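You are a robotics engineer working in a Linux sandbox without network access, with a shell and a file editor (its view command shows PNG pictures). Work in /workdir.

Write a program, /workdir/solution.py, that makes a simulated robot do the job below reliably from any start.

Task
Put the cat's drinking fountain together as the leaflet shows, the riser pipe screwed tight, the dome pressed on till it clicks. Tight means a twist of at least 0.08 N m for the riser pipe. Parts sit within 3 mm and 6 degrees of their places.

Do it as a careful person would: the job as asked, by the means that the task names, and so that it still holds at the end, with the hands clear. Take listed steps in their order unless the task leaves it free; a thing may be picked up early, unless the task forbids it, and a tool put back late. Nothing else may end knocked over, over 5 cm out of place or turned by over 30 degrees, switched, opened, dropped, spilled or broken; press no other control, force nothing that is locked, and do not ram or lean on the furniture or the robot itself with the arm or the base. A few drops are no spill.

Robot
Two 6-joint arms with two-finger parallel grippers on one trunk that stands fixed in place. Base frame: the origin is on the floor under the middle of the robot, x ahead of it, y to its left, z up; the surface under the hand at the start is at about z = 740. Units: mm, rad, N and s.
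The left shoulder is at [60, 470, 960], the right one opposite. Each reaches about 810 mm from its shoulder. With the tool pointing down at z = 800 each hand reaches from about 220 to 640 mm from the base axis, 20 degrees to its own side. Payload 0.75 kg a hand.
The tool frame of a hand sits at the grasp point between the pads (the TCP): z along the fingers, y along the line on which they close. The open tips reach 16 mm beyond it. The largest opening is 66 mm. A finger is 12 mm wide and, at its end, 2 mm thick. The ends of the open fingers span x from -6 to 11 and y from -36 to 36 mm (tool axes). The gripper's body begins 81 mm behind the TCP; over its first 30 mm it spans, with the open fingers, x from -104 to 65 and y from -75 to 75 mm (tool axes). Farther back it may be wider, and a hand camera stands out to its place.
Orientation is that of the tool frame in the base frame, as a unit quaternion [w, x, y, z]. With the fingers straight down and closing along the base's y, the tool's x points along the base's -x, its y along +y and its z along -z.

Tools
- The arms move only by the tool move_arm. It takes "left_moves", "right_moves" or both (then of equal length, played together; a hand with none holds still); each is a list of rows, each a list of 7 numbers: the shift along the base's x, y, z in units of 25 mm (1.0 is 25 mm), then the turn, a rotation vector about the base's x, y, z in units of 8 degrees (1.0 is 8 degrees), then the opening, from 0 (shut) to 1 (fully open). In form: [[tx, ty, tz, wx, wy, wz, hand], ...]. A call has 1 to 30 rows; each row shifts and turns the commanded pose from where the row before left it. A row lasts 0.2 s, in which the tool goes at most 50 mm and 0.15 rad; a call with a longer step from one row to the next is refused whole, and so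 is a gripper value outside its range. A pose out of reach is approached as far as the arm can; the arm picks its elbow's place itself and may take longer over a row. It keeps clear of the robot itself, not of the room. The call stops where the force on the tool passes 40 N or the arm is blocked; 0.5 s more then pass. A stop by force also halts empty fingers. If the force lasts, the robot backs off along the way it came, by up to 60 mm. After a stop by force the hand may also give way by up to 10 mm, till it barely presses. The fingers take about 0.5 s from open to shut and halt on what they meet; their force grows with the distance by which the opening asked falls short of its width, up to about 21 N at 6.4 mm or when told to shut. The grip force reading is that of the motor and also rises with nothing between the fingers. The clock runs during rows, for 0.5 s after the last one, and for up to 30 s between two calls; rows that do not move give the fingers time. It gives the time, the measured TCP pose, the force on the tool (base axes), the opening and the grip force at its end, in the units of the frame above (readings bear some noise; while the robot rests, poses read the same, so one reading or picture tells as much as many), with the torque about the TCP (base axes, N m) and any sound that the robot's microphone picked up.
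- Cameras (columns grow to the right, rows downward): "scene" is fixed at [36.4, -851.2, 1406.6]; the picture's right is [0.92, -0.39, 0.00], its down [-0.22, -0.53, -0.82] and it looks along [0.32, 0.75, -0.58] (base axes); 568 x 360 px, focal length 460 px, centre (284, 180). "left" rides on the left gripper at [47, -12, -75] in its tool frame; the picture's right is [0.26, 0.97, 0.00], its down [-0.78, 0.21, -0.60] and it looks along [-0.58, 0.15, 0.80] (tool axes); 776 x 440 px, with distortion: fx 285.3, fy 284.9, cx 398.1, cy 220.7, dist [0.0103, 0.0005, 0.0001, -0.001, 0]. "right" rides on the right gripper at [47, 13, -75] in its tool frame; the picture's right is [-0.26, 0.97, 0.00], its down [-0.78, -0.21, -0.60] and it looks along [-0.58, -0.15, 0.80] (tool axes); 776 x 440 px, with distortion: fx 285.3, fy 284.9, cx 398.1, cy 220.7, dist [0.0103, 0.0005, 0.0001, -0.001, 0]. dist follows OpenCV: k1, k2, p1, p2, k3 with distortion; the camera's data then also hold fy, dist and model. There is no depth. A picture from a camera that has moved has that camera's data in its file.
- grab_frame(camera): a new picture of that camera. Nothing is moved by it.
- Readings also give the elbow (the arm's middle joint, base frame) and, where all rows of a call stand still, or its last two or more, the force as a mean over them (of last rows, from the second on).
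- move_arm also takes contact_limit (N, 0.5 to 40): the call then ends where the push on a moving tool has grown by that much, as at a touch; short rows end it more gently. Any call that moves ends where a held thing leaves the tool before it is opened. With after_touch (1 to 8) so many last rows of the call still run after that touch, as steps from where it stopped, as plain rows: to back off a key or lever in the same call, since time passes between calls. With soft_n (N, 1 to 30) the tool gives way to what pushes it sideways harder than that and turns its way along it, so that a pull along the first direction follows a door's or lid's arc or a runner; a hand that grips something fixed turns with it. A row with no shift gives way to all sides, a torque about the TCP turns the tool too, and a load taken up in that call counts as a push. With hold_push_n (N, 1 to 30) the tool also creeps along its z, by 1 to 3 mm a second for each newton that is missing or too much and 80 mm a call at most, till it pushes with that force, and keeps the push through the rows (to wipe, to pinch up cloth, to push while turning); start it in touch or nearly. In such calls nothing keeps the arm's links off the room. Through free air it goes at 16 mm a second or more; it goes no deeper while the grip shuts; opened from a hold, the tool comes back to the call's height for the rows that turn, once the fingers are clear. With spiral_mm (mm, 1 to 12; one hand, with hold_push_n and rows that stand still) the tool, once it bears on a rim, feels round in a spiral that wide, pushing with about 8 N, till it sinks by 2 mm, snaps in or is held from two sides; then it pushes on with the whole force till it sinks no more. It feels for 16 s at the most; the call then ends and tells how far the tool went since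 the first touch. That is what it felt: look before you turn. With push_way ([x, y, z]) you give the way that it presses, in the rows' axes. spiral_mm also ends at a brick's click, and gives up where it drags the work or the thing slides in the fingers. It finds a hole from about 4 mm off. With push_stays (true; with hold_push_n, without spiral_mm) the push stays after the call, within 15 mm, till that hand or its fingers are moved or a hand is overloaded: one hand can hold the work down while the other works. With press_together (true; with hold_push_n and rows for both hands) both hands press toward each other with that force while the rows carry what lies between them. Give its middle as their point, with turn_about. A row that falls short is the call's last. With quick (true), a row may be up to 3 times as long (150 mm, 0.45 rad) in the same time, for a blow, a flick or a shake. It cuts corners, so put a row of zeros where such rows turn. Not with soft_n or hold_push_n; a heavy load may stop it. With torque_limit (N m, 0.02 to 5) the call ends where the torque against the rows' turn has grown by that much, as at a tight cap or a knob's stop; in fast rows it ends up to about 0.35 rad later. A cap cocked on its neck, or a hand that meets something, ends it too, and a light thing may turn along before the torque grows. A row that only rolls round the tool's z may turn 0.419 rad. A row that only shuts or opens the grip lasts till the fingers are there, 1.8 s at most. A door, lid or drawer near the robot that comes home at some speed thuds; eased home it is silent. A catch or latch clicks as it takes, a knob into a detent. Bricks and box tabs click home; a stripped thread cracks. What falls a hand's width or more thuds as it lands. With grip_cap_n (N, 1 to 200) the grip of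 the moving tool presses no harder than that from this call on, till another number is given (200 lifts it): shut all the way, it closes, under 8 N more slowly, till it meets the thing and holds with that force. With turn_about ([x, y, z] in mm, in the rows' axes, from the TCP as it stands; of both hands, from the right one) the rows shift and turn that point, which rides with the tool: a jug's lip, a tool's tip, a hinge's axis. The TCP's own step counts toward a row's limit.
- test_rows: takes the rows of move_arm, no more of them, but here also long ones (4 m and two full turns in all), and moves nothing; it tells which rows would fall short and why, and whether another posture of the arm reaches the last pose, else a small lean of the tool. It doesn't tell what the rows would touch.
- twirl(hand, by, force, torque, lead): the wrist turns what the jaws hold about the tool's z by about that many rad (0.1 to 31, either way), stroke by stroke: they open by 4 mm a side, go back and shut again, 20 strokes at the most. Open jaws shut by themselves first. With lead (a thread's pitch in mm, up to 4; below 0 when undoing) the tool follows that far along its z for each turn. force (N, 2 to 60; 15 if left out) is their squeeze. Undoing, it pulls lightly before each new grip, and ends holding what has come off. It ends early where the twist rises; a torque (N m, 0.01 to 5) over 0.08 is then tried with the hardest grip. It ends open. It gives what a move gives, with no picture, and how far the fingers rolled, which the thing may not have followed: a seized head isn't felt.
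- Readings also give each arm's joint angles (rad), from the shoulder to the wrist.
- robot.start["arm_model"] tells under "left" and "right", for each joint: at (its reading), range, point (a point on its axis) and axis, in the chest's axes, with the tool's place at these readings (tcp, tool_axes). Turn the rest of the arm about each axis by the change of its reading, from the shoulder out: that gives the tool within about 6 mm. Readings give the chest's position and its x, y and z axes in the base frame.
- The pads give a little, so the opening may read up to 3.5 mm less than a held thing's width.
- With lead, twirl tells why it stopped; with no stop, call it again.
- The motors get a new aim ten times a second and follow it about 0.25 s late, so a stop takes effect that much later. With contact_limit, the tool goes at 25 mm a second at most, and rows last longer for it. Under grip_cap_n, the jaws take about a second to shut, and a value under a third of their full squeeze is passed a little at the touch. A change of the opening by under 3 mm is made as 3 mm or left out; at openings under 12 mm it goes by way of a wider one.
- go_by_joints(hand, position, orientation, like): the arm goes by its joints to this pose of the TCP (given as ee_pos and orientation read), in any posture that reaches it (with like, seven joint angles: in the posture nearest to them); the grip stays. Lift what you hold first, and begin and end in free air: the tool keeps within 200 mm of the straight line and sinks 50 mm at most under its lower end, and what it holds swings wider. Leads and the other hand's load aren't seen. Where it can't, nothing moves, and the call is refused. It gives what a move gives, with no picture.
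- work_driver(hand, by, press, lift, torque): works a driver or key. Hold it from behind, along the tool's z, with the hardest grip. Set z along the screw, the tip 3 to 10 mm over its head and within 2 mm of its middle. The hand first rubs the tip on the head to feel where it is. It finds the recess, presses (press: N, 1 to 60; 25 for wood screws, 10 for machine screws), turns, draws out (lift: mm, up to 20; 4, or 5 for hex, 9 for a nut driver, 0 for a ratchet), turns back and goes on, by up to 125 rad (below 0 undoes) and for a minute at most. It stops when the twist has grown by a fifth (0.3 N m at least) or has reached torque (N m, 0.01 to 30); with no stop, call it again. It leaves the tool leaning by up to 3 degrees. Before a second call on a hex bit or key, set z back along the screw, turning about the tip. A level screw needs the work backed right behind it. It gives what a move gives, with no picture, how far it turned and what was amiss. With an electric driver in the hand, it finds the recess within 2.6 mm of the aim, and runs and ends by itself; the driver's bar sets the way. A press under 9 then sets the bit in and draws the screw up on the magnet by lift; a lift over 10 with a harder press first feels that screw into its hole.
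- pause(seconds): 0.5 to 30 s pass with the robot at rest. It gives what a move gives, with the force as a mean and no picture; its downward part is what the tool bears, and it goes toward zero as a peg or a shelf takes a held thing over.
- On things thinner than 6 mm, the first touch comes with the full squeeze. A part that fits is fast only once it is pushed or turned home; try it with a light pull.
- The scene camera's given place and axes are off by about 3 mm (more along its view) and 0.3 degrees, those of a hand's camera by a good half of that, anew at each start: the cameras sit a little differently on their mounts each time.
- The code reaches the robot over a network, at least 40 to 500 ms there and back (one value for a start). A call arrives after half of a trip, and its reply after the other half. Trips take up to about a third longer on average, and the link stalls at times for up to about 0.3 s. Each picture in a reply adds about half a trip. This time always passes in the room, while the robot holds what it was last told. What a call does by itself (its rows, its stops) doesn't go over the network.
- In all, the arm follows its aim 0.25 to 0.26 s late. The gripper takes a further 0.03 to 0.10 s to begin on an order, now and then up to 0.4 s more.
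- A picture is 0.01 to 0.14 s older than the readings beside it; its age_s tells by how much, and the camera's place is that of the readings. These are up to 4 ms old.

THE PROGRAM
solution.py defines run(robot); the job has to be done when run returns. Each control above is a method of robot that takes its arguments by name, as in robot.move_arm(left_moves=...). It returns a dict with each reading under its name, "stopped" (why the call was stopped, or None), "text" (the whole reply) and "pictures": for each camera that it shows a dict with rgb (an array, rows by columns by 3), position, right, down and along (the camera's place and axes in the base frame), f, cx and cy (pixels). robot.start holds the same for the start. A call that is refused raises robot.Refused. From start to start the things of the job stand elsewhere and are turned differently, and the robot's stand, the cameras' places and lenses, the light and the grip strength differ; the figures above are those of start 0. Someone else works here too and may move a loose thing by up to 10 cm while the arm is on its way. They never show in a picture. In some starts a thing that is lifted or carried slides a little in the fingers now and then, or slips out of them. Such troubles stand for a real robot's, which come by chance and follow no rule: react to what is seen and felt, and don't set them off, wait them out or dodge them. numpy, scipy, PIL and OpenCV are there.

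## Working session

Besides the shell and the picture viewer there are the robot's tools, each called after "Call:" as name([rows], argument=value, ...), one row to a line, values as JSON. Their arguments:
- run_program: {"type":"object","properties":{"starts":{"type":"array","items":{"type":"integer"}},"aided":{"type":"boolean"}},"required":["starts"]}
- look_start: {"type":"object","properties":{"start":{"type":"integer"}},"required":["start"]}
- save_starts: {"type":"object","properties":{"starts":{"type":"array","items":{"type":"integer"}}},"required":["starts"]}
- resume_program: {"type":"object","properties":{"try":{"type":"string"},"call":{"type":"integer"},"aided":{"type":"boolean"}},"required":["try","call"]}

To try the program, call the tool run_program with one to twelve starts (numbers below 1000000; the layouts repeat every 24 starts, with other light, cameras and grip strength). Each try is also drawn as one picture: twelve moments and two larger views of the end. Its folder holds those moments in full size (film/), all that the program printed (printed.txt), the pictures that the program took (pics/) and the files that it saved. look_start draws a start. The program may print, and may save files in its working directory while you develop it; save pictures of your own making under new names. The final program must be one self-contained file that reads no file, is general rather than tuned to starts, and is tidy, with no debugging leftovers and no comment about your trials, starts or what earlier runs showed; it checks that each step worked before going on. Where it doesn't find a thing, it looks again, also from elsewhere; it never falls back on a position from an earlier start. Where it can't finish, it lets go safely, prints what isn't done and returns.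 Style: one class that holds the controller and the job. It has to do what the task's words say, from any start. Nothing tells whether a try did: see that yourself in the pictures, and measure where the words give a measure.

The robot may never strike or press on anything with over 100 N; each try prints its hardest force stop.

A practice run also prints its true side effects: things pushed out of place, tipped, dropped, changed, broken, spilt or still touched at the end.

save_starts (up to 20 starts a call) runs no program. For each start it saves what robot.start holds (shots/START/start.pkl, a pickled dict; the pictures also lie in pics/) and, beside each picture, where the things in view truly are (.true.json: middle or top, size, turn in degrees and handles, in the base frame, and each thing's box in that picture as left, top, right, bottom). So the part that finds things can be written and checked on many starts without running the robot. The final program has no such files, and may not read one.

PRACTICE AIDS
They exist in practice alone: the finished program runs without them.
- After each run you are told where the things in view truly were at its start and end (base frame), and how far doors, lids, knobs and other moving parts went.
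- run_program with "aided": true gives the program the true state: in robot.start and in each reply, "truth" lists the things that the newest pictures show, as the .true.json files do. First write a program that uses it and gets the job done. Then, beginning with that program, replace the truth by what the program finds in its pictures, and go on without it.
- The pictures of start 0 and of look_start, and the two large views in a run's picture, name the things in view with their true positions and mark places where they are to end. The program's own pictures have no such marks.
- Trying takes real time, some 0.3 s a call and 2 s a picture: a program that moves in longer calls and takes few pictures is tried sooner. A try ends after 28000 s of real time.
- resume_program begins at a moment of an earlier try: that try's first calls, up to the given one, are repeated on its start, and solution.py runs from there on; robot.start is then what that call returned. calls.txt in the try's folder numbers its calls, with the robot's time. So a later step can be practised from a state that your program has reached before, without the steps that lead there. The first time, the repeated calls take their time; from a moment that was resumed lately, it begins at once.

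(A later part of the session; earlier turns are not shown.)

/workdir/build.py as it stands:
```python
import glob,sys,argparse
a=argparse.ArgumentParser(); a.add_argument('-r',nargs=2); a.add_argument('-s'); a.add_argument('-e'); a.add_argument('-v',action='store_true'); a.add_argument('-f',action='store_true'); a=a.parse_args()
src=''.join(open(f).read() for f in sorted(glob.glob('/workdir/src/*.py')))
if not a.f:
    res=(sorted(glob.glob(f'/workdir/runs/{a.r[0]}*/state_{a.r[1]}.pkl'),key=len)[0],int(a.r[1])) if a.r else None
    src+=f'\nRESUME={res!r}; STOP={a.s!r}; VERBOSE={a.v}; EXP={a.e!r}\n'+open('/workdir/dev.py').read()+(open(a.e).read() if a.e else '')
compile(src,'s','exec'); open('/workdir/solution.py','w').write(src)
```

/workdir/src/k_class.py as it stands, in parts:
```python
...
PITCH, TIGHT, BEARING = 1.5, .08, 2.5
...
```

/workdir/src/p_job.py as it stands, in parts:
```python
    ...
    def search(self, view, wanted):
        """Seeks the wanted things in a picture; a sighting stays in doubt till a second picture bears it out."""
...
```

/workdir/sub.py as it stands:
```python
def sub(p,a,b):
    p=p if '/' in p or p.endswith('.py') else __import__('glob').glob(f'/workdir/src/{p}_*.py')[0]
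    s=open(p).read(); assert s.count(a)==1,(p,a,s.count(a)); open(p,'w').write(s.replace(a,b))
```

Call:
resume_program(try="045_start94", call=358, aided=true)

```text
start 94: the program ran to its end; ended at 994 s after 97 calls; force stops 0; side effects: none; picture: runs/047_start94/film.png
truly, at the start (base frame, mm): fountain basin middle [552.0, -64.0, 771.0], turned -6.0 degrees; water pump middle [485.0, 92.0, 764.0], turned -82.0 degrees; foam block middle [287.0, 167.0, 755.0], turned 19.0 degrees; foam block middle [416.0, 75.0, 759.0], turned -84.0 degrees; filter deck middle [603.0, 174.0, 752.0], turned -90.0 degrees; carbon filter middle [452.0, 268.0, 751.0], turned -93.0 degrees; carbon filter middle [472.0, 187.0, 751.0], turned 80.0 degrees; drinking dish middle [605.0, -391.0, 757.0], turned -92.0 degrees; spacer middle [249.0, -404.0, 751.0], turned -1.0 degrees; cascade saucer middle [455.0, -314.0, 753.0], turned -92.0 degrees; riser pipe middle [427.0, -408.0, 791.0], turned -92.0 degrees; bubbler dome middle [447.0, -478.0, 755.0], turned -92.0 degrees; dish tray middle [540.0, -389.0, 749.0], turned -92.0 degrees; filter tray middle [535.0, 175.0, 745.0], turned -90.0 degrees
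truly, at the end (base frame, mm): fountain basin middle [313.0, -27.0, 771.0], turned -16.0 degrees; water pump middle [314.0, -27.0, 766.0], turned -16.0 degrees; foam block middle [280.0, -18.0, 761.0], turned 164.0 degrees; foam block middle [346.0, -37.0, 761.0], turned -16.0 degrees; filter deck middle [314.0, -27.0, 790.0], turned 164.0 degrees; carbon filter middle [261.0, -11.0, 794.0], turned 164.0 degrees; carbon filter middle [368.0, -41.0, 794.0], turned -16.0 degrees; drinking dish middle [314.0, -26.0, 809.0], turned -16.0 degrees; cascade saucer middle [313.0, -28.0, 853.0], turned -45.0 degrees; bubbler dome middle [314.0, -27.0, 874.0], turned 45.0 degrees; dish tray middle [540.0, -389.0, 749.0], turned -92.0 degrees; filter tray middle [535.0, 175.0, 745.0], turned -90.0 degrees
done up to ['dome']
```

```bash
cd /workdir; grep -n "plan\|test_rows" runs/047_start94/log.txt | cut -c1-200 | head -8; awk '/=== put pipe/,/=== deck/' runs/045_start92/log.txt | grep -v " at \[" | cut -c1-150 | awk '/twist/{printf "%s:%s ", $3,$4; next}{print}' | cut -c1-420
```

```text
2:   [359] test_rows None ["right hand would fall short: row 12, 13 (row 12: the arm would meet the robot's body; short by 16.0 mm and 0.0 rad; no clear posture reaches the last pose from here; it doe
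3:   plan spacer right cost 27 lean 0.1 seat [ 0.  0. 26.] 2.09 room 50 6.5
4:   [361] test_rows None ["right hand would fall short: row 12, 13 (row 12: the arm would meet the robot's body; short by 16.0 mm and 0.0 rad; no clear posture reaches the last pose from here; it doe
5:   plan spacer right cost 27 lean 0.1 seat [ 0.  0. 26.] 2.09 room 50 6.5
50:   plan saucer right cost 15 lean 0.0 seat [ 0.  0. 22.] 2.09 room 25.7 7.9
51:   plan saucer right cost 15 lean 0.0 seat [ 0.  0. 22.] 2.09 room 25.7 7.9
93:   plan dome right cost 18 lean 0.0 seat [ 0.  0. 85.] 1.57 room 7.5 9.1
94:   plan dome right cost 18 lean 0.0 seat [ 0.  0. 85.] 1.57 room 7.5 9.1
=== put pipe at call 136, t 290.7
   [138] right saw basin:127/0.72 filter 1:34/0.94 filter 2:68/0.97 pipe:77/0.96 foam 1:21/0.86 foam 2:25/0.88 pump:52/0.87 S 5 cam [-0.1  0.1  0.5 -0
   [140] right saw basin:123/0.76 filter 1:35/0.89 filter 2:71/0.99 pipe:77/0.96 foam 1:22/0.86 foam 2:23/0.83 pump:45/0.73 S 2 cam [-0.1 -0.   0.3 -0
      pipe off seat [ 1.8 -0.1 15.1  0.1  0.  -0.3]
   [142] right saw basin:116/0.85 filter 1:40/0.88 filter 2:71/0.97 pipe:77/0.97 foam 1:22/0.86 foam 2:23/0.87 S 2 cam [-0.  -0.   0.2 -0.1  0.   0. ]
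      pipe off seat [ 0.3  0.4 14.7 -0.1  0.   0. ]
   [144] right saw basin:128/0.77 filter 2:72/0.97 pipe:78/0.95 foam 1:23/0.91 foam 2:24/0.88 pump:37/0.73 S 2 cam [-0.   0.1 -0.  -0.   0.   0. ]
      pipe off seat [ 0.2  0.3  4.2 -0.1  0.4  0. ]
2:0.125    [147] right grip 40 gap 39.8 0.1
   [150] right saw basin:152/0.58 pipe:100/0.96 foam 1:25/0.92 foam 2:23/0.96 pump:36/0.78 S 7 cam [-0.1  0.6  0.1  0.  -0.1  0. ]
0.0:0.04    [154] right grip 0 gap 14.9 16.6
1.15:0.11 2.3:0.12 2.8:0.12    [162] right grip 40 gap 39.8 0.2
   [164] right saw basin:152/0.52 pipe:98/0.99 foam 1:30/0.77 foam 2:23/0.96 pump:36/0.92 S 5 cam [ 0.1  0.2 -0.1  0.  -0.   0. ]
0.0:0.02    [168] right grip 0 gap 14.9 16.1
1.15:0.12 1.65:0.094 2.3:0.16 2.8:0.115    [181] right grip 40 gap 39.8 0.1
   [183] right saw basin:153/0.62 pipe:98/1.00 foam 2:23/0.91 pump:24/0.88 S 6 cam [-0.1 -0.3 -0.  -0.1  0.  -0.1]
   [185] right saw basin:154/0.51 pipe:98/0.98 foam 1:30/0.73 foam 2:22/0.91 pump:25/0.92 S 4 cam [ 0.   0.2 -0.1  0.   0.  -0. ]
0.0:0.027    [189] right grip 0 gap 14.8 17.3
1.15:0.11 1.65:0.101 2.3:0.131 2.8:0.091 3.45:0.11 3.95:0.114    [208] right grip 40 gap 39.8 0.1
   [211] right saw basin:151/0.61 pipe:100/0.98 foam 1:30/0.73 foam 2:24/0.96 pump:25/0.88 S 5 cam [ 0.1 -0.1 -0.2 -0.   0.  -0. ]
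   [213] right saw basin:153/0.56 pipe:101/0.97 foam 1:30/0.77 foam 2:23/0.91 pump:37/0.86 S 3 cam [ 0.   0.1 -0.1 -0.  -0.   0. ]
0.0:0.02    [217] right grip 0 gap 14.8 22.1
1.15:0.15 1.65:0.094 2.3:0.121 2.8:0.105 3.45:0.11 3.95:0.128    [236] right grip 40 gap 39.8 0.1
   [239] right saw basin:153/0.61 pipe:79/0.97 foam 1:29/0.72 foam 2:24/0.96 pump:36/0.86 S 6 cam [-0.2 -0.  -0.1 -0.   0.1 -0. ]
   [241] right saw basin:155/0.51 pipe:79/0.99 foam 1:29/0.76 foam 2:23/0.96 pump:37/0.84 S 3 cam [ 0.2  0.  -0.1 -0.   0.  -0. ]
0.0:0.033    [245] right grip 0 gap 14.8 25.2
1.15:0.18 1.65:0.248    [252] right grip 40 gap 39.6 0.1
   [254] right saw basin:158/0.59 pipe:81/0.99 foam 1:29/0.79 foam 2:21/0.90 pump:26/0.85 S 4 cam [ 0.1 -0.  -0.1 -0.   0.  -0. ]
0.0:0.023    [258] right grip 0 gap 14.8 25.2
1.15:0.18 1.65:0.244    [265] right grip 23 gap 22.7 0.1
   [268] right saw basin:181/0.80 deck:85/0.82 filter 1:16/0.75 pipe:43/1.00 foam 1:26/0.96 pump:18/0.89 S 2 cam [ 0.2 -0.   0.4 -0.   0.1  0. ]
      pipe off seat [ 0.2  0.1  0.1  0.5  0.8 -0.2]
      truth foam 2 [272.0, 7.0, 761.0] [746.0, 776.0] -38.0 0 err [ 3.1 -1.9  0.3] 0.5
      truth pipe [299.0, -14.0, 826.0] [778.0, 873.0] 140.0 0 err [ 3.8 -1.   0.7] -87.9
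      truth deck [596.0, 205.0, 752.0] [744.0, 761.0] -91.0 0 err [ 1.8  1.5 -0. ] 0.9
=== deck at call 268, t 541.4
```

```bash
cd /workdir; awk '/=== put foam 1/,/=== foam 2/' runs/045_start97/log.txt | grep -v " at \[" | cut -c1-150; awk '/=== spacer/,/=== put spacer/' runs/045_start97/log.txt | cut -c1-150; sed -n '/=== basin/,/=== pump/p' runs/045_start92/log.txt | cut -c1-230
```

```text
=== put foam 1 at call 94, t 216.8
   [96] left saw basin:91/0.52 foam 1:44/0.91 pump:135/0.90 S 3 cam [ 0.1 -0.4 -0.5 -0.  -0.  -0.1]
    tuck foam 1 9 0
   [98] left saw basin:80/0.64 foam 1:27/0.85 pump:146/0.92 S 11 cam [ 0.4  0.1 -1.1 -0.   0.   0. ]
   [103] left saw basin:65/0.51 foam 1:21/0.95 pump:165/0.81 S 2 cam [-0.1 -0.1 -0.1  0.   0.  -0. ]
      foam 1 off seat [ 2.8 -0.9 11.6 -0.2 -0.8 -0.1]
    tuck foam 1 9 1
   [106] left saw basin:80/0.62 foam 1:28/0.86 pump:146/0.90 S 5 cam [ 0.2  0.  -0.7  0.  -0.   0. ]
   [111] left saw basin:67/0.63 foam 1:22/1.00 pump:164/0.71 S 3 cam [-0.1 -0.1 -0.4  0.  -0.  -0. ]
      foam 1 off seat [ 0.8 -0.4 10.7 -0.2 -0.  -0.1]
    tuck foam 1 9 2
   [115] left saw basin:82/0.60 foam 1:42/0.90 pump:147/0.95 S 4 cam [ 0.2  0.  -0.5  0.  -0.   0. ]
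   [120] left saw basin:49/0.88 foam 1:17/1.00 pump:187/0.82 S 2 cam [-0.1 -0.1 -0.4 -0.  -0.   0. ]
      foam 1 off seat [-0.3  0.1  0.9  0.1  0.1 -0.1]
   [122] left grip 39.5 gap 39.2 0.1
   [125] left saw basin:110/0.63 foam 1:33/0.91 pump:98/0.84 S 1 cam [-0.   0.  -0.3 -0.   0.   0. ]
      foam 1 off seat [-0.1 -0.7  0.7  0.   0.2  0. ]
      truth pump [354.0, -9.0, 766.0] [746.0, 787.0] 6.0 0 err [-2.7  1.5  0.3] 0.9
      truth foam 1 [319.0, -13.0, 761.0] [746.0, 776.0] -173.0 0 err [-3.1  1.5  0. ] -0.6
      truth foam 2 [323.0, 194.0, 755.0] [740.0, 770.0] -2.0 0 err [-2.2  1.8  0.8] 0.0
=== foam 2 at call 125, t 276.1
=== spacer at call 376, t 800.3
   [377] right at [ 291.1 -399.3  996. ] miss [ 1.2  0.8  6.1  0.2 -0.4  0.3] gap 66.1 F [4.2, 2.5, 1.2] t 806.2 
   [378] left at [299.2 269.  997.6] miss [-0.8 -1.1 -2.4  0.3  0.2  0.1] gap 66.1 F [-4.3, 3.9, -1.1] t 808.4 
   [379] left saw dish:53/0.83 S 1 cam [-0.  -0.1  0.2 -0.   0.  -0. ]
   [380] left at [370.7 269.5 998.9] miss [ 0.7 -0.5 -1.1  0.2 -0.1 -0. ] gap 0.0 F [-6.0, 2.7, -1.7] t 810.9 
   [381] left saw basin:21/0.95 dish:162/0.76 S 1 cam [ 0.1 -0.2 -0.3  0.  -0.   0. ]
   [382] left at [491.1 271.7 990.8] miss [ 1.1  1.7  0.9 -0.1  0.1  0.2] gap 0.0 F [-8.0, 2.8, -2.6] t 813.8 
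   [383] left saw dish:26/1.00 S 0 cam [-0.1 -0.   0.  -0.   0.  -0. ]
   [384] left at [380.8  89.  981.7] miss [ 0.7 -1.   1.7 -0.  -0.2 -0.3] gap 66.1 F [-7.8, 8.4, -2.5] t 817.4 
   [385] left saw basin:35/0.83 dish:314/0.75 S 2 cam [ 0.   0.1  0.2  0.  -0.  -0. ]
   [386] left at [289.5 399.7 991.3] miss [-0.5 -0.3  1.4 -0.2 -0.7 -0. ] gap 66.1 F [5.2, -1.6, 0.6] t 821.6 
   [387] right at [ 301.5 -268.   999.4] miss [ 1.5  2.  -0.6 -0.2  0.3 -0. ] gap 66.1 F [-4.7, -3.5, -2.4] t 823.8 
   [388] right saw dish:60/0.78 saucer:64/0.98 S 1 cam [ 0.1  0.1 -0.2  0.  -0.  -0. ]
   [388] right saw spacer:30/0.87 S 0 cam [0. 0. 0. 0. 0. 0.]
   plan spacer right cost 16 lean 0.0 seat [ 0.  0. 26.] -2.62 room 48.3 7.0
   plan spacer right cost 16 lean 0.0 seat [ 0.  0. 26.] -2.62 room 48.3 7.0
   [389] right at [ 353.1 -321.3  807.9] miss [-0.1  0.3 -0.2 -0.2  0.2  0.2] gap 66.1 F [1.6, 0.5, 2.2] t 830.0 
   [390] right saw saucer:87/1.00 spacer:132/0.96 S 4 cam [-0.8 -0.5  0.8 -0.  -0.1 -0. ]
   [391] right at [ 352.1 -321.3  776.5] miss [-1.  -1.  -0.2  0.1 -0.2 -0.2] gap 43.1 F [-3.9, -1.8, 2.0] t 832.5 
   [392] right saw spacer:165/0.90 S 1 cam [-0.1  0.   0.2 -0.   0.   0. ]
   [393] right at [ 353.7 -320.   764.2] miss [ 0.5  0.3  1.5  0.2 -0.2  0.2] gap 43.1 F [-2.3, -1.1, 1.9] t 835.1 
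   [394] right at [ 353.  -320.9  763.8] miss [-0.1 -0.5  1.1 -0.2 -0.2  0.1] gap 43.1 F [-1.0, -2.4, 2.3] t 836.7 
   [395] right grip 0 gap 26.3 12.4
   [396] right at [ 353.4 -321.2  791.2] miss [ 0.8 -0.3  2.9  0.  -0.5  0.1] gap 26.3 F [-0.9, -0.7, -4.8] t 840.8 
   [397] right at [ 354.1 -320.7  824.6] miss [ 0.6  0.5  3.5  0.4 -0.7  0.6] gap 26.3 F [0.2, -0.7, -3.7] t 842.8 
   [398] right saw saucer:59/1.00 dome:17/0.88 spacer:130/0.76 S 3 cam [-0.5 -0.1  0.3 -0.  -0.  -0. ]
      truth filter 2 [410.0, -3.0, 794.0] [786.0, 802.0] -173.0 0 err [-3.6 -0.4  1.1] -0.4
      truth dish [354.0, -9.0, 809.0] [796.0, 822.0] 6.0 0 err [-3.1  1.   0. ] -0.0
      truth spacer [354.0, -323.0, 812.0] [801.0, 823.0] 94.0 1 err [-1.8  0.6 -0.2] -83.1
=== put spacer at call 398, t 842.8
=== basin at call 18, t 53.1
   [19] right at [448.3 -39.2 849.1] miss [ 1.8  1.7  0.1  0.2 -0.1  0. ] gap 65.9 F [-2.8, -3.2, 0.4] t 59.6 
   [20] right saw deck:44/0.89 filter 2:81/0.88 foam 1:26/0.96 foam 2:34/1.00 pump:74/0.86 S 3 cam [ 0.2 -0.3  0.   0.1 -0.1  0.1]
   [20] NOT SEEN basin
   [21] right at [419.8 -69.2 968.4] miss [-1.   0.1 -5.5 -0.2  0.5  0. ] gap 65.9 F [1.1, 0.3, -3.5] t 64.5 
   [22] right saw deck:34/0.91 filter 1:64/0.84 filter 2:71/0.94 foam 1:21/1.00 foam 2:23/1.00 pump:62/1.00 S 1 cam [-0.1  0.2  0.  -0.  -0.  -0. ]
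   [22] right saw basin:257/0.88 S 0 cam [ 0.1 -0.1  0.5 -0.   0.  -0. ]
   [23] right at [364.5 -34.4 847.8] miss [-2.5  0.3 -1.2 -0.2  0.1  0.2] gap 65.9 F [1.2, 1.5, 3.7] t 69.4 
   [24] right saw basin:266/0.67 filter 2:64/0.78 foam 1:25/0.96 foam 2:34/0.88 S 1 cam [-0.4 -0.3  0.   0.  -0.1  0. ]
   [25] right at [366.1 -36.3 816.3] miss [-1.  -1.1 -1.7 -0.2  0.3 -0.4] gap 35.8 F [-0.9, 0.6, 1.6] t 71.8 
   [26] right saw basin:277/0.69 S 1 cam [ 0.1  0.1 -0.3  0.  -0.   0. ]
   [27] right at [366.8 -36.3 803.5] miss [-0.4 -1.2 -0.6  0.1 -0.1 -0.2] gap 35.8 F [0.2, 1.4, 2.5] t 74.3 
   [28] right grip 0 gap 3.8 25.3
   [29] right at [259.  -45.3 800.1] miss [ 8.3 -3.9 -2.6 -0.3 -0.2 -1.9] gap 11.5 F [0.4, -10.1, -2.0] t 81.1 
   [30] right at [249.9 -43.7 800.7] miss [-0.8 -2.2 -1.8 -0.8  0.5 -1.1] gap 10.6 F [6.5, 2.7, -3.3] t 82.6 
   [31] move_arm None ["right hand out of reach, approached as far as the arm can: row 1 (row 1: the arm can't take that pose from this posture; short by 0.0 mm and 0.07 rad)"]
   [31] right grip 30 gap 30.4 0.0
   [32] right at [252.  -43.5 844.4] miss [ 0.7  0.1 -1.1 -1.3  0.  -3.5] gap 30.4 F [0.4, 0.0, -3.9] t 86.8 
   [33] right at [317.7 -13.1 899.6] miss [-1.4  1.1 -0.4  0.1  0.2  0.4] gap 66.1 F [-6.6, -11.8, -0.4] t 92.2 
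   [34] right saw deck:252/0.96 filter 1:75/0.93 filter 2:85/0.98 foam 1:27/1.00 foam 2:29/1.00 pump:67/0.91 S 1 cam [-0.  -0.1  0.  -0.   0.  -0. ]
   [34] right saw basin:320/0.79 S 12 cam [-0.2  0.2  0.7 -0.   0.   0. ]
   [35] right at [305.6  54.2 850.6] miss [ 1.4 -0.9  1.6  0.5 -0.3 -0. ] gap 66.1 F [-3.7, -9.5, 0.8] t 99.1 
   [36] right saw basin:287/0.71 filter 1:19/1.00 filter 2:77/0.95 foam 1:33/1.00 foam 2:34/1.00 pump:70/0.89 S 3 cam [-0.7  0.4 -0.3 -0.1  0.1 -0. ]
   [37] right at [305.5  54.9 816.9] miss [ 1.3 -0.3 -1.1 -0.3  0.1 -0.1] gap 36.0 F [-1.8, -4.4, 1.3] t 101.8 
   [38] right saw basin:298/0.66 foam 1:19/1.00 foam 2:31/1.00 pump:67/0.88 S 1 cam [-0.1  0.   0.1 -0.   0.  -0. ]
   [39] right at [304.6  56.8 804.6] miss [ 0.4  1.6  0.6  0.1 -0.2  0.1] gap 36.0 F [-2.6, -7.3, 1.8] t 104.4 
   [40] right at [304.3  57.6 804.3] miss [ 0.2  2.4  0.3  0.3 -0.2  0.1] gap 36.0 F [5.9, 11.2, -1.8] t 105.9 
   [41] right at [303.9  55.8 802.2] miss [-0.3  0.6 -1.8  0.1  0.  -0. ] gap 36.0 F [6.3, 13.1, -2.0] t 107.5 
   [42] right grip 0 gap 3.8 24.7
   [43] right at [258.4  53.6 801.9] miss [13.8 -8.1 -0.3 -0.9 -0.1 -2.3] gap 8.3 F [8.7, 4.4, 0.3] t 111.7 
   [44] right at [241.   62.2 802.1] miss [-3.2  0.6 -0.2 -0.   0.2 -0.5] gap 7.4 F [0.0, -10.7, -0.3] t 113.1 
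   [45] right grip 30 gap 30.4 1.2
   [46] right at [228.1  71.7 847.9] miss [0.2 2.4 0.4 0.2 0.1 0. ] gap 30.1 F [0.0, 0.2, -3.8] t 116.5 
   [47] right at [314.6  -9.2 904.9] miss [ 0.   2.5  4.9  0.5 -0.3  0.3] gap 66.1 F [-6.8, -10.4, -1.2] t 120.2 
   [48] right saw basin:295/0.93 deck:275/0.95 filter 1:75/0.96 filter 2:84/0.99 foam 1:26/1.00 foam 2:28/1.00 pump:67/0.90 S 11 cam [ 0.3 -0.   0.8 -0.   0.1 -0. ]
      truth basin [299.0, -14.0, 771.0] [740.0, 802.0] -38.0 0 err [ 2.9 -0.3 -0. ] 0.2
      truth pump [477.0, 124.0, 764.0] [744.0, 785.0] -83.0 0 err [1.8 1.  0.1] 1.0
=== pump at call 48, t 120.2
```

```bash
cd /workdir; cat > t30.py <<'E'
import re,glob,numpy as np,sys
for d in sorted(sum([glob.glob(f'runs/{r}_*') for r in sys.argv[1:]],[])):
    L=open(d+'/log.txt').read(); 
    if '=== put pipe' not in L: continue
    L=L[L.index('=== put pipe'):]; L=L[:L.index('=== deck')] if '=== deck' in L else L
    fr=[]; s=''; force=16; total=2
    for l in L.split('\n'):
        m=re.search(r'twist (\S+) (\S+)',l); g=re.search(r'grip 0 gap (\S+) (\S+)',l)
        if g: s+=f' |{float(g.group(2)):.0f}'
        if m:
            r,t=float(m.group(1)),float(m.group(2))
            if r==0: fr.append(t)
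            elif fr and round(r%1.15,2)==.5: s+=f' {r}:{(t-np.mean(fr))*1000:.0f}'
    print(d[5:].replace('_start',' '),s)
E
python t30.py 037 038 039 043 045; grep -l crack runs/*/log.txt
```

```text
037 37  |14 |15 2.8:79 5.1:58 |15 5.1:158 |16 1.65:163
037 38  |13 |14 |14 |16 1.65:152 |16 1.65:148
037 39  |15 |14 |15 5.1:162 |16 1.65:174
037 40  |15 |16 |15 5.1:175 |15 1.65:174
037 41  |14 |14 |14 5.1:140 |15 1.65:155
037 42  |16 |16 |14 3.95:51 5.1:121 |17 1.65:140
037 43  |16 |14 |16 5.1:179 |16 1.65:162
037 44  |13 1.65:62 |14 5.1:60 |14 5.1:143 |19 1.65:160
037 45  |14 2.8:61 3.95:51 |15 |15 5.1:167 |16 1.65:130
037 46  |14 5.1:47 |14 2.8:55 |14 5.1:131 |16 1.65:180
037 47  |15 |16 |15 5.1:130 |15 1.65:150
037 58  |17 1.65:53 5.1:53 |14 |14 5.1:125 |16 1.65:107
038 38  |14 |14 |14 5.1:118 |16 1.65:162
038 48  |14 |13 |14 5.1:125 |16 1.65:118
038 49  |14 3.95:42 |13 |14 5.1:90 |15 1.65:111 |19 1.65:117
038 50  |14 |13 |16 2.8:28 5.1:134 |16 1.65:136
038 51  |14 2.8:51 |14 3.95:54 5.1:66 |15 |15 2.8:140 |16 1.65:157
038 52  |15 5.1:75 |13 5.1:52 |14 3.95:121 |18 1.65:126
038 53  |14 |14 |13 5.1:117 |16 1.65:130
038 54  |14 3.95:33 5.1:43 |15 |14 5.1:124 |16 1.65:155
038 55  |13 |15 1.65:65 3.95:67 5.1:91 |16 3.95:84 |18 1.65:108 |23 1.65:130
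038 56  |14 |14 |16 |13 1.65:129 |16 1.65:112
038 57  |14 |14 |14 5.1:127 |18 1.65:117
038 58  |16 2.8:103 |16 3.95:87 |20 |20 1.65:103 |22 1.65:189 |20 1.65:161
039 59  |14 |16 |14 5.1:130 |15 1.65:160
039 60  |13 |14 |15 5.1:143 |15 1.65:136
039 61  |14 |15 |14 5.1:104 |16 1.65:127 |20 1.65:137
039 62  |14 |14 |17 5.1:141 |16 1.65:180
039 63  |16 3.95:37 |16 |16 5.1:139 |16 1.65:167
039 64  |13 1.65:83 |19 2.8:79 3.95:93 |18 3.95:59 |18 1.65:85 |20 2.8:212 |22 1.65:234
039 65  |16 |15 3.95:29 |14 5.1:107 |16 1.65:146
039 66  |14 |14 |14 1.65:26 3.95:36 5.1:142 |16 1.65:120
039 67  |17 5.1:47 |16 |16 5.1:109 |16 2.8:132
039 68  |16 |16 2.8:52 |16 1.65:48 5.1:160 |16 1.65:194
039 69  |16 3.95:58 |14 3.95:41 |14 5.1:132 |16 1.65:141
039 70  |14 |14 |16 5.1:166 |16 1.65:184
043 74  |16 |14 |16 5.1:149 |16 1.65:139
043 75  |16 1.65:79 2.8:103 |17 2.8:51 3.95:85 |16 5.1:73 |18 2.8:148 |19 1.65:145
043 76  |17 2.8:72 |16 5.1:62 |17 1.65:58 2.8:52 5.1:108 |16 1.65:143
043 77  |14 1.65:99 |15 |16 |16 3.95:127 |20 1.65:131
043 78  |14 |16 |16 2.8:72 3.95:72 5.1:164 |15 1.65:162
043 79  |16 2.8:38 |16 |16 5.1:168 |16 1.65:152
043 80  |17 2.8:86 |16 |16 |17 1.65:95 |19 1.65:105 |20 1.65:121
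043 81  |15 5.1:39 |15 5.1:18 |14 3.95:144 |16 1.65:148
043 82  |16 2.8:108 |16 5.1:66 |16 1.65:79 |15 1.65:190
043 83  |14 |15 |15 5.1:122 |15 1.65:126
043 84  |14 1.65:67 2.8:89 |16 2.8:40 |16 3.95:55 |16 2.8:148 |20 1.65:209
043 85  |15 1.65:64 3.95:80 |14 |15 1.65:27 3.95:32 5.1:120 |16 1.65:129
045 86  |14 |14 |14 5.1:116 |15 1.65:148
045 87  |16 1.65:37 |16 |16 5.1:114 |16 1.65:153
045 88  |16 2.8:57 |14 2.8:73 3.95:60 |14 5.1:134 |16 1.65:164
045 89  |14 |14 |14 1.65:78 5.1:146 |15 1.65:174
045 90  |16 |17 |16 1.65:31 5.1:108 |17 1.65:138
045 91  |14 |14 |14 5.1:151 |16 1.65:154
045 92  |17 2.8:80 |16 1.65:64 2.8:85 |17 1.65:72 2.8:62 3.95:85 |22 1.65:67 2.8:78 3.95:101 |25 1.65:220 |25 1.65:217
045 93  |16 |14 |16 5.1:120 |16 1.65:128
045 94  |16 |16 |15 5.1:135 |18 1.65:168
045 95  |15 |14 |14 5.1:94 |16 1.65:132 |19 1.65:145
045 96  |15 |13 |15 5.1:110 |16 1.65:132
045 97  |14 5.1:43 |16 2.8:47 |14 5.1:158 |15 1.65:156
```

```bash
cd /workdir; cat > ed.py <<'E'
from sub import sub
sub('q','''            for roll in takewhile(lambda _: self.arms[hand].gap > 13, np.arange(1, 5) * 1.15):
''','''            twist = 0
            for roll in takewhile(lambda _: self.arms[hand].gap > 13, np.arange(1, 5) * 1.15):
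''')
sub('q','''                    tight += twist > TIGHT + .025
''','')
sub('q','''            if tight == 2:
''','''            tight = tight + 1 if twist > TIGHT + .025 else 0
            if tight == 2:
''')
sub('q','till two strokes have found it tight','till two strokes running find it tight')
E
python ed.py; python build.py; cp -r src old/src_048
```

```text
(no output)
```

Call:
run_program(starts=[98,99,100,101,102,103,104,105,106,107,108,109], aided=true)

```text
start 98: the program ran to its end; ended at 868 s after 429 calls; force stops 0; side effects: none; picture: runs/048_start98/film.png
truly, at the start (base frame, mm): fountain basin middle [604.0, 37.0, 771.0], turned 157.0 degrees; water pump middle [535.0, 224.0, 764.0], turned -82.0 degrees; foam block middle [404.0, 260.0, 755.0], turned -45.0 degrees; foam block middle [467.0, 207.0, 759.0], turned -84.0 degrees; filter deck middle [653.0, 307.0, 752.0], turned -90.0 degrees; carbon filter middle [502.0, 400.0, 751.0], turned -93.0 degrees; carbon filter middle [502.0, 323.0, 751.0], turned -87.0 degrees; drinking dish middle [650.0, -273.0, 757.0], turned -90.0 degrees; spacer middle [516.0, -294.0, 755.0], turned 95.0 degrees; cascade saucer middle [498.0, -201.0, 753.0], turned -90.0 degrees; riser pipe middle [473.0, -295.0, 791.0], turned -90.0 degrees; bubbler dome middle [495.0, -365.0, 755.0], turned -90.0 degrees; filter tray middle [585.0, 307.0, 745.0], turned -90.0 degrees; dish tray middle [585.0, -273.0, 749.0], turned -90.0 degrees
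truly, at the end (base frame, mm): fountain basin middle [340.0, 17.0, 771.0], turned 159.0 degrees; filter deck middle [340.0, 18.0, 790.0], turned 160.0 degrees; carbon filter middle [392.0, -1.0, 794.0], turned 160.0 degrees; carbon filter middle [289.0, 37.0, 794.0], turned -20.0 degrees; drinking dish middle [340.0, 18.0, 809.0], turned -21.0 degrees; cascade saucer middle [340.0, 17.0, 853.0], turned -50.0 degrees; riser pipe middle [340.0, 17.0, 826.0], turned 136.0 degrees; bubbler dome middle [340.0, 18.0, 874.0], turned -82.0 degrees; filter tray middle [585.0, 307.0, 745.0], turned -90.0 degrees; dish tray middle [585.0, -273.0, 749.0], turned -90.0 degrees
done up to ['dome']

start 99: the program ran to its end; ended at 825 s after 458 calls; force stops 0; side effects: none; picture: runs/048_start99/film.png
truly, at the start (base frame, mm): fountain basin middle [580.0, -70.0, 771.0], turned -76.0 degrees; water pump middle [494.0, 125.0, 764.0], turned -77.0 degrees; foam block middle [423.0, 152.0, 759.0], turned -91.0 degrees; foam block middle [427.0, 102.0, 759.0], turned -79.0 degrees; filter deck middle [604.0, 219.0, 752.0], turned -85.0 degrees; carbon filter middle [445.0, 297.0, 751.0], turned -88.0 degrees; carbon filter middle [452.0, 221.0, 751.0], turned -82.0 degrees; drinking dish middle [600.0, -373.0, 757.0], turned -90.0 degrees; spacer middle [483.0, -403.0, 755.0], turned -90.0 degrees; cascade saucer middle [448.0, -301.0, 753.0], turned -90.0 degrees; riser pipe middle [423.0, -395.0, 791.0], turned -90.0 degrees; bubbler dome middle [445.0, -465.0, 755.0], turned -90.0 degrees; filter tray middle [536.0, 212.0, 745.0], turned -85.0 degrees
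truly, at the end (base frame, mm): fountain basin middle [303.0, 4.0, 771.0], turned -88.0 degrees; filter deck middle [304.0, 5.0, 790.0], turned -88.0 degrees; carbon filter middle [301.0, 60.0, 794.0], turned 92.0 degrees; carbon filter middle [306.0, -51.0, 793.0], turned -88.0 degrees; drinking dish middle [304.0, 5.0, 809.0], turned -88.0 degrees; cascade saucer middle [304.0, 5.0, 853.0], turned -58.0 degrees; riser pipe middle [304.0, 5.0, 826.0], turned 163.0 degrees; bubbler dome middle [304.0, 5.0, 874.0], turned -92.0 degrees; dish tray middle [535.0, -373.0, 749.0], turned -90.0 degrees; filter tray middle [536.0, 212.0, 745.0], turned -85.0 degrees
done up to ['dome']

start 100: the program ran to its end; ended at 955 s after 435 calls; force stops 0; side effects: none; picture: runs/048_start100/film.png
truly, at the start (base frame, mm): fountain basin middle [587.0, -96.0, 771.0], turned 0.0 degrees; water pump middle [535.0, 124.0, 764.0], turned -82.0 degrees; foam block middle [521.0, 249.0, 759.0], turned 106.0 degrees; foam block middle [467.0, 107.0, 759.0], turned -84.0 degrees; filter deck middle [653.0, 207.0, 752.0], turned -90.0 degrees; carbon filter middle [502.0, 300.0, 751.0], turned -93.0 degrees; carbon filter middle [359.0, 166.0, 747.0], turned -19.0 degrees; drinking dish middle [650.0, -373.0, 757.0], turned -90.0 degrees; spacer middle [533.0, -403.0, 755.0], turned -90.0 degrees; cascade saucer middle [498.0, -301.0, 753.0], turned -90.0 degrees; riser pipe middle [473.0, -395.0, 791.0], turned -90.0 degrees; bubbler dome middle [495.0, -465.0, 755.0], turned -90.0 degrees; filter tray middle [585.0, 207.0, 745.0], turned -90.0 degrees
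truly, at the end (base frame, mm): fountain basin middle [333.0, -10.0, 771.0], turned 0.0 degrees; filter deck middle [334.0, -9.0, 790.0], turned 180.0 degrees; carbon filter middle [389.0, -10.0, 794.0], turned 180.0 degrees; carbon filter middle [278.0, -8.0, 794.0], turned 0.0 degrees; drinking dish middle [334.0, -9.0, 809.0], turned 0.0 degrees; spacer middle [333.0, -9.0, 833.0], turned -28.0 degrees; cascade saucer middle [333.0, -9.0, 853.0], turned -60.0 degrees; riser pipe middle [333.0, -10.0, 826.0], turned 149.0 degrees; bubbler dome middle [333.0, -9.0, 874.0], turned 42.0 degrees; dish tray middle [585.0, -373.0, 749.0], turned -90.0 degrees; filter tray middle [585.0, 207.0, 745.0], turned -90.0 degrees
done up to ['dome']

start 101: the program ran to its end; ended at 763 s after 424 calls; force stops 0; side effects: none; picture: runs/048_start101/film.png
truly, at the start (base frame, mm): fountain basin middle [550.0, -3.0, 771.0], turned -91.0 degrees; water pump middle [485.0, 174.0, 764.0], turned -82.0 degrees; foam block middle [335.0, 217.0, 755.0], turned 140.0 degrees; foam block middle [417.0, 157.0, 759.0], turned -84.0 degrees; filter deck middle [603.0, 257.0, 752.0], turned -90.0 degrees; carbon filter middle [442.0, 347.0, 751.0], turned 78.0 degrees; carbon filter middle [452.0, 273.0, 751.0], turned -87.0 degrees; drinking dish middle [600.0, -323.0, 757.0], turned -90.0 degrees; spacer middle [483.0, -353.0, 755.0], turned -90.0 degrees; cascade saucer middle [448.0, -251.0, 753.0], turned -90.0 degrees; riser pipe middle [423.0, -345.0, 791.0], turned -90.0 degrees; bubbler dome middle [445.0, -415.0, 755.0], turned -90.0 degrees; filter tray middle [535.0, 257.0, 745.0], turned -90.0 degrees; dish tray middle [535.0, -323.0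, 749.0], turned -90.0 degrees
truly, at the end (base frame, mm): fountain basin middle [331.0, -9.0, 771.0], turned -93.0 degrees; filter deck middle [331.0, -8.0, 790.0], turned -93.0 degrees; carbon filter middle [328.0, -64.0, 794.0], turned 87.0 degrees; carbon filter middle [334.0, 46.0, 794.0], turned 87.0 degrees; drinking dish middle [331.0, -8.0, 809.0], turned -93.0 degrees; cascade saucer middle [330.0, -9.0, 853.0], turned -63.0 degrees; riser pipe middle [331.0, -9.0, 826.0], turned 133.0 degrees; dish tray middle [535.0, -323.0, 749.0], turned -90.0 degrees; filter tray middle [535.0, 257.0, 745.0], turned -90.0 degrees
done up to ['dome']

start 102: the program ran to its end; ended at 830 s after 449 calls; force stops 0; side effects: none; picture: runs/048_start102/film.png
truly, at the start (base frame, mm): fountain basin middle [482.0, 11.0, 771.0], turned 0.0 degrees; water pump middle [485.0, 174.0, 764.0], turned -82.0 degrees; foam block middle [329.0, 179.0, 755.0], turned -5.0 degrees; foam block middle [417.0, 157.0, 759.0], turned -84.0 degrees; filter deck middle [603.0, 257.0, 752.0], turned -90.0 degrees; carbon filter middle [452.0, 350.0, 751.0], turned -93.0 degrees; carbon filter middle [452.0, 273.0, 751.0], turned -87.0 degrees; drinking dish middle [600.0, -323.0, 757.0], turned -90.0 degrees; spacer middle [222.0, -290.0, 751.0], turned -90.0 degrees; cascade saucer middle [448.0, -251.0, 753.0], turned -90.0 degrees; riser pipe middle [423.0, -345.0, 791.0], turned -90.0 degrees; bubbler dome middle [445.0, -415.0, 755.0], turned -90.0 degrees; filter tray middle [535.0, 257.0, 745.0], turned -90.0 degrees; dish tray middle [535.0, -323.0, 749.0], turned -90.0 degrees
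truly, at the end (base frame, mm): fountain basin middle [333.0, 3.0, 771.0], turned 2.0 degrees; filter deck middle [334.0, 3.0, 790.0], turned -177.0 degrees; carbon filter middle [279.0, 1.0, 794.0], turned -178.0 degrees; carbon filter middle [389.0, 6.0, 795.0], turned -177.0 degrees; drinking dish middle [334.0, 4.0, 809.0], turned 2.0 degrees; cascade saucer middle [333.0, 3.0, 853.0], turned -66.0 degrees; riser pipe middle [334.0, 3.0, 826.0], turned 122.0 degrees; bubbler dome middle [334.0, 3.0, 874.0], turned -95.0 degrees; dish tray middle [535.0, -323.0, 749.0], turned -90.0 degrees; filter tray middle [535.0, 257.0, 745.0], turned -90.0 degrees
done up to ['dome']

start 103: the program ran to its end; ended at 794 s after 447 calls; force stops 0; side effects: none; picture: runs/048_start103/film.png
truly, at the start (base frame, mm): fountain basin middle [506.0, -53.0, 771.0], turned -100.0 degrees; water pump middle [485.0, 124.0, 764.0], turned -82.0 degrees; foam block middle [308.0, 199.0, 755.0], turned -94.0 degrees; foam block middle [417.0, 107.0, 759.0], turned -84.0 degrees; filter deck middle [603.0, 207.0, 752.0], turned -90.0 degrees; carbon filter middle [452.0, 300.0, 751.0], turned -93.0 degrees; carbon filter middle [452.0, 223.0, 751.0], turned -87.0 degrees; drinking dish middle [600.0, -373.0, 757.0], turned -90.0 degrees; spacer middle [483.0, -403.0, 755.0], turned -90.0 degrees; cascade saucer middle [448.0, -301.0, 753.0], turned -90.0 degrees; riser pipe middle [423.0, -395.0, 791.0], turned -90.0 degrees; bubbler dome middle [445.0, -465.0, 755.0], turned -90.0 degrees; filter tray middle [535.0, 207.0, 745.0], turned -90.0 degrees
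truly, at the end (base frame, mm): fountain basin middle [295.0, -24.0, 771.0], turned -100.0 degrees; filter deck middle [295.0, -24.0, 790.0], turned -100.0 degrees; carbon filter middle [285.0, -78.0, 794.0], turned -100.0 degrees; carbon filter middle [305.0, 31.0, 794.0], turned 79.0 degrees; drinking dish middle [295.0, -23.0, 809.0], turned -100.0 degrees; spacer middle [295.0, -24.0, 833.0], turned -35.0 degrees; cascade saucer middle [295.0, -25.0, 853.0], turned -39.0 degrees; riser pipe middle [295.0, -24.0, 826.0], turned 141.0 degrees; bubbler dome middle [295.0, -24.0, 874.0], turned -73.0 degrees; dish tray middle [535.0, -373.0, 749.0], turned -90.0 degrees; filter tray middle [535.0, 207.0, 745.0], turned -90.0 degrees
done up to ['dome']

start 104: the program ran to its end; ended at 836 s after 426 calls; force stops 0; side effects: none; picture: runs/048_start104/film.png
truly, at the start (base frame, mm): fountain basin middle [561.0, -57.0, 771.0], turned 153.0 degrees; water pump middle [485.0, 124.0, 764.0], turned -82.0 degrees; foam block middle [287.0, 161.0, 755.0], turned 23.0 degrees; foam block middle [417.0, 107.0, 759.0], turned -84.0 degrees; filter deck middle [603.0, 207.0, 752.0], turned -90.0 degrees; carbon filter middle [452.0, 300.0, 751.0], turned -93.0 degrees; carbon filter middle [452.0, 223.0, 751.0], turned -87.0 degrees; drinking dish middle [600.0, -373.0, 757.0], turned -90.0 degrees; spacer middle [369.0, -402.0, 751.0], turned 111.0 degrees; cascade saucer middle [448.0, -301.0, 753.0], turned -90.0 degrees; riser pipe middle [423.0, -395.0, 791.0], turned -90.0 degrees; bubbler dome middle [445.0, -465.0, 755.0], turned -90.0 degrees; filter tray middle [535.0, 207.0, 745.0], turned -90.0 degrees; dish tray middle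 [535.0, -373.0, 749.0], turned -90.0 degrees
truly, at the end (base frame, mm): fountain basin middle [338.0, -8.0, 771.0], turned 152.0 degrees; filter deck middle [339.0, -8.0, 790.0], turned 152.0 degrees; carbon filter middle [290.0, 18.0, 794.0], turned 152.0 degrees; carbon filter middle [388.0, -34.0, 794.0], turned 152.0 degrees; drinking dish middle [339.0, -8.0, 809.0], turned -28.0 degrees; spacer middle [339.0, -8.0, 833.0], turned 155.0 degrees; cascade saucer middle [339.0, -8.0, 853.0], turned -58.0 degrees; riser pipe middle [339.0, -8.0, 826.0], turned 130.0 degrees; bubbler dome middle [339.0, -8.0, 874.0], turned -85.0 degrees; dish tray middle [535.0, -373.0, 749.0], turned -90.0 degrees; filter tray middle [535.0, 207.0, 745.0], turned -90.0 degrees
done up to ['dome']

start 105: the program ran to its end; ended at 924 s after 446 calls; force stops 0; side effects: none; picture: runs/048_start105/film.png
truly, at the start (base frame, mm): fountain basin middle [530.0, -67.0, 771.0], turned -88.0 degrees; water pump middle [485.0, 124.0, 764.0], turned -82.0 degrees; foam block middle [318.0, 170.0, 755.0], turned -120.0 degrees; foam block middle [417.0, 107.0, 759.0], turned -84.0 degrees; filter deck middle [603.0, 207.0, 752.0], turned -90.0 degrees; carbon filter middle [452.0, 300.0, 751.0], turned -93.0 degrees; carbon filter middle [472.0, 232.0, 751.0], turned -97.0 degrees; drinking dish middle [600.0, -373.0, 757.0], turned -90.0 degrees; spacer middle [472.0, -378.0, 755.0], turned 23.0 degrees; cascade saucer middle [448.0, -301.0, 753.0], turned -90.0 degrees; riser pipe middle [423.0, -395.0, 791.0], turned -90.0 degrees; bubbler dome middle [445.0, -465.0, 755.0], turned -90.0 degrees; dish tray middle [535.0, -373.0, 749.0],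 turned -90.0 degrees; filter tray middle [535.0, 207.0, 745.0], turned -90.0 degrees
truly, at the end (base frame, mm): fountain basin middle [297.0, 13.0, 771.0], turned -79.0 degrees; filter deck middle [298.0, 14.0, 790.0], turned -79.0 degrees; carbon filter middle [308.0, -40.0, 794.0], turned -79.0 degrees; carbon filter middle [287.0, 68.0, 794.0], turned 101.0 degrees; drinking dish middle [298.0, 14.0, 809.0], turned -79.0 degrees; cascade saucer middle [298.0, 14.0, 853.0], turned -48.0 degrees; riser pipe middle [298.0, 14.0, 826.0], turned 143.0 degrees; bubbler dome middle [298.0, 14.0, 874.0], turned 40.0 degrees; dish tray middle [535.0, -373.0, 749.0], turned -90.0 degrees; filter tray middle [535.0, 207.0, 745.0], turned -90.0 degrees
done up to ['dome']

start 106: the program ran to its end; ended at 955 s after 450 calls; force stops 0; side effects: none; picture: runs/048_start106/film.png
truly, at the start (base frame, mm): fountain basin middle [559.0, -69.0, 771.0], turned 107.0 degrees; water pump middle [485.0, 124.0, 764.0], turned -82.0 degrees; foam block middle [280.0, 159.0, 755.0], turned 71.0 degrees; foam block middle [417.0, 107.0, 759.0], turned -84.0 degrees; filter deck middle [603.0, 207.0, 752.0], turned -90.0 degrees; carbon filter middle [452.0, 300.0, 751.0], turned -93.0 degrees; carbon filter middle [452.0, 223.0, 751.0], turned -87.0 degrees; drinking dish middle [600.0, -373.0, 757.0], turned -90.0 degrees; spacer middle [481.0, -391.0, 755.0], turned 57.0 degrees; cascade saucer middle [448.0, -301.0, 753.0], turned -90.0 degrees; riser pipe middle [423.0, -395.0, 791.0], turned -90.0 degrees; bubbler dome middle [445.0, -465.0, 755.0], turned -90.0 degrees; filter tray middle [535.0, 207.0, 745.0], turned -90.0 degrees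; dish tray middle [535.0, -373.0, 749.0], turned -90.0 degrees
truly, at the end (base frame, mm): fountain basin middle [318.0, -11.0, 771.0], turned 140.0 degrees; filter deck middle [319.0, -10.0, 790.0], turned -39.0 degrees; carbon filter middle [277.0, 25.0, 794.0], turned 141.0 degrees; carbon filter middle [362.0, -45.0, 795.0], turned 141.0 degrees; drinking dish middle [319.0, -10.0, 809.0], turned -40.0 degrees; cascade saucer middle [318.0, -11.0, 853.0], turned -39.0 degrees; riser pipe middle [318.0, -11.0, 826.0], turned 157.0 degrees; bubbler dome middle [318.0, -11.0, 874.0], turned -99.0 degrees; dish tray middle [535.0, -373.0, 749.0], turned -90.0 degrees; filter tray middle [535.0, 207.0, 745.0], turned -90.0 degrees
done up to ['dome']

start 107: the program ran to its end; ended at 791 s after 439 calls; force stops 0; side effects: none; picture: runs/048_start107/film.png
truly, at the start (base frame, mm): fountain basin middle [555.0, 20.0, 771.0], turned 53.0 degrees; water pump middle [485.0, 224.0, 764.0], turned -82.0 degrees; foam block middle [417.0, 308.0, 759.0], turned 12.0 degrees; foam block middle [417.0, 207.0, 759.0], turned -84.0 degrees; filter deck middle [603.0, 307.0, 752.0], turned -90.0 degrees; carbon filter middle [343.0, 397.0, 747.0], turned -156.0 degrees; carbon filter middle [278.0, 253.0, 747.0], turned -20.0 degrees; drinking dish middle [600.0, -273.0, 757.0], turned -90.0 degrees; spacer middle [483.0, -303.0, 755.0], turned -90.0 degrees; cascade saucer middle [448.0, -201.0, 753.0], turned -90.0 degrees; riser pipe middle [423.0, -295.0, 791.0], turned -90.0 degrees; bubbler dome middle [445.0, -365.0, 755.0], turned -90.0 degrees; filter tray middle [535.0, 307.0, 745.0], turned -90.0 degrees; dish tray middle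 [535.0, -273.0, 749.0], turned -90.0 degrees
truly, at the end (base frame, mm): fountain basin middle [351.0, 4.0, 771.0], turned 51.0 degrees; filter deck middle [351.0, 4.0, 790.0], turned -129.0 degrees; carbon filter middle [317.0, -39.0, 794.0], turned 51.0 degrees; carbon filter middle [387.0, 47.0, 794.0], turned -129.0 degrees; drinking dish middle [352.0, 4.0, 809.0], turned -129.0 degrees; cascade saucer middle [351.0, 3.0, 853.0], turned -70.0 degrees; riser pipe middle [351.0, 4.0, 826.0], turned 110.0 degrees; bubbler dome middle [352.0, 4.0, 874.0], turned -98.0 degrees; filter tray middle [535.0, 307.0, 745.0], turned -90.0 degrees; dish tray middle [535.0, -273.0, 749.0], turned -90.0 degrees
done up to ['dome']

start 108: the program ran to its end; ended at 880 s after 458 calls; force stops 0; side effects: none; picture: runs/048_start108/film.png
truly, at the start (base frame, mm): fountain basin middle [590.0, -81.0, 771.0], turned -112.0 degrees; water pump middle [535.0, 124.0, 764.0], turned -82.0 degrees; foam block middle [404.0, 217.0, 755.0], turned -176.0 degrees; foam block middle [467.0, 107.0, 759.0], turned -84.0 degrees; filter deck middle [653.0, 207.0, 752.0], turned -90.0 degrees; carbon filter middle [502.0, 300.0, 751.0], turned -93.0 degrees; carbon filter middle [502.0, 223.0, 751.0], turned -87.0 degrees; drinking dish middle [650.0, -373.0, 757.0], turned -90.0 degrees; spacer middle [533.0, -403.0, 755.0], turned -90.0 degrees; cascade saucer middle [498.0, -301.0, 753.0], turned -90.0 degrees; riser pipe middle [473.0, -395.0, 791.0], turned -90.0 degrees; bubbler dome middle [495.0, -465.0, 755.0], turned -90.0 degrees
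truly, at the end (base frame, mm): fountain basin middle [317.0, -6.0, 771.0], turned -115.0 degrees; filter deck middle [318.0, -6.0, 790.0], turned -115.0 degrees; carbon filter middle [294.0, -56.0, 794.0], turned -116.0 degrees; carbon filter middle [342.0, 44.0, 794.0], turned 64.0 degrees; drinking dish middle [318.0, -6.0, 809.0], turned -115.0 degrees; cascade saucer middle [318.0, -6.0, 853.0], turned -55.0 degrees; riser pipe middle [318.0, -6.0, 826.0], turned 155.0 degrees; bubbler dome middle [318.0, -6.0, 874.0], turned -82.0 degrees; dish tray middle [585.0, -373.0, 749.0], turned -90.0 degrees; filter tray middle [585.0, 207.0, 745.0], turned -90.0 degrees
done up to ['dome']

start 109: the program ran to its end; ended at 948 s after 468 calls; force stops 0; side effects: none; picture: runs/048_start109/film.png
truly, at the start (base frame, mm): fountain basin middle [595.0, 98.0, 771.0], turned -97.0 degrees; water pump middle [535.0, 274.0, 764.0], turned -82.0 degrees; foam block middle [350.0, 322.0, 755.0], turned 117.0 degrees; foam block middle [467.0, 257.0, 759.0], turned -84.0 degrees; filter deck middle [653.0, 357.0, 752.0], turned -90.0 degrees; carbon filter middle [502.0, 450.0, 751.0], turned -93.0 degrees; carbon filter middle [502.0, 373.0, 751.0], turned -87.0 degrees; drinking dish middle [650.0, -223.0, 757.0], turned -90.0 degrees; spacer middle [533.0, -253.0, 755.0], turned -90.0 degrees; cascade saucer middle [498.0, -151.0, 753.0], turned -90.0 degrees; riser pipe middle [473.0, -245.0, 791.0], turned -90.0 degrees; bubbler dome middle [495.0, -315.0, 755.0], turned -90.0 degrees; filter tray middle [585.0, 357.0, 745.0], turned -90.0 degrees; dish tray middle [585.0, -223.0, 749.0], turned -90.0 degrees
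truly, at the end (base frame, mm): fountain basin middle [322.0, 13.0, 771.0], turned -97.0 degrees; filter deck middle [324.0, 13.0, 790.0], turned -97.0 degrees; carbon filter middle [317.0, -42.0, 794.0], turned -97.0 degrees; carbon filter middle [330.0, 68.0, 794.0], turned 83.0 degrees; drinking dish middle [323.0, 14.0, 809.0], turned -97.0 degrees; cascade saucer middle [323.0, 12.0, 853.0], turned -67.0 degrees; riser pipe middle [323.0, 13.0, 826.0], turned 112.0 degrees; bubbler dome middle [323.0, 13.0, 874.0], turned -98.0 degrees; filter tray middle [585.0, 357.0, 745.0], turned -90.0 degrees; dish tray middle [585.0, -223.0, 749.0], turned -90.0 degrees
done up to ['dome']
```

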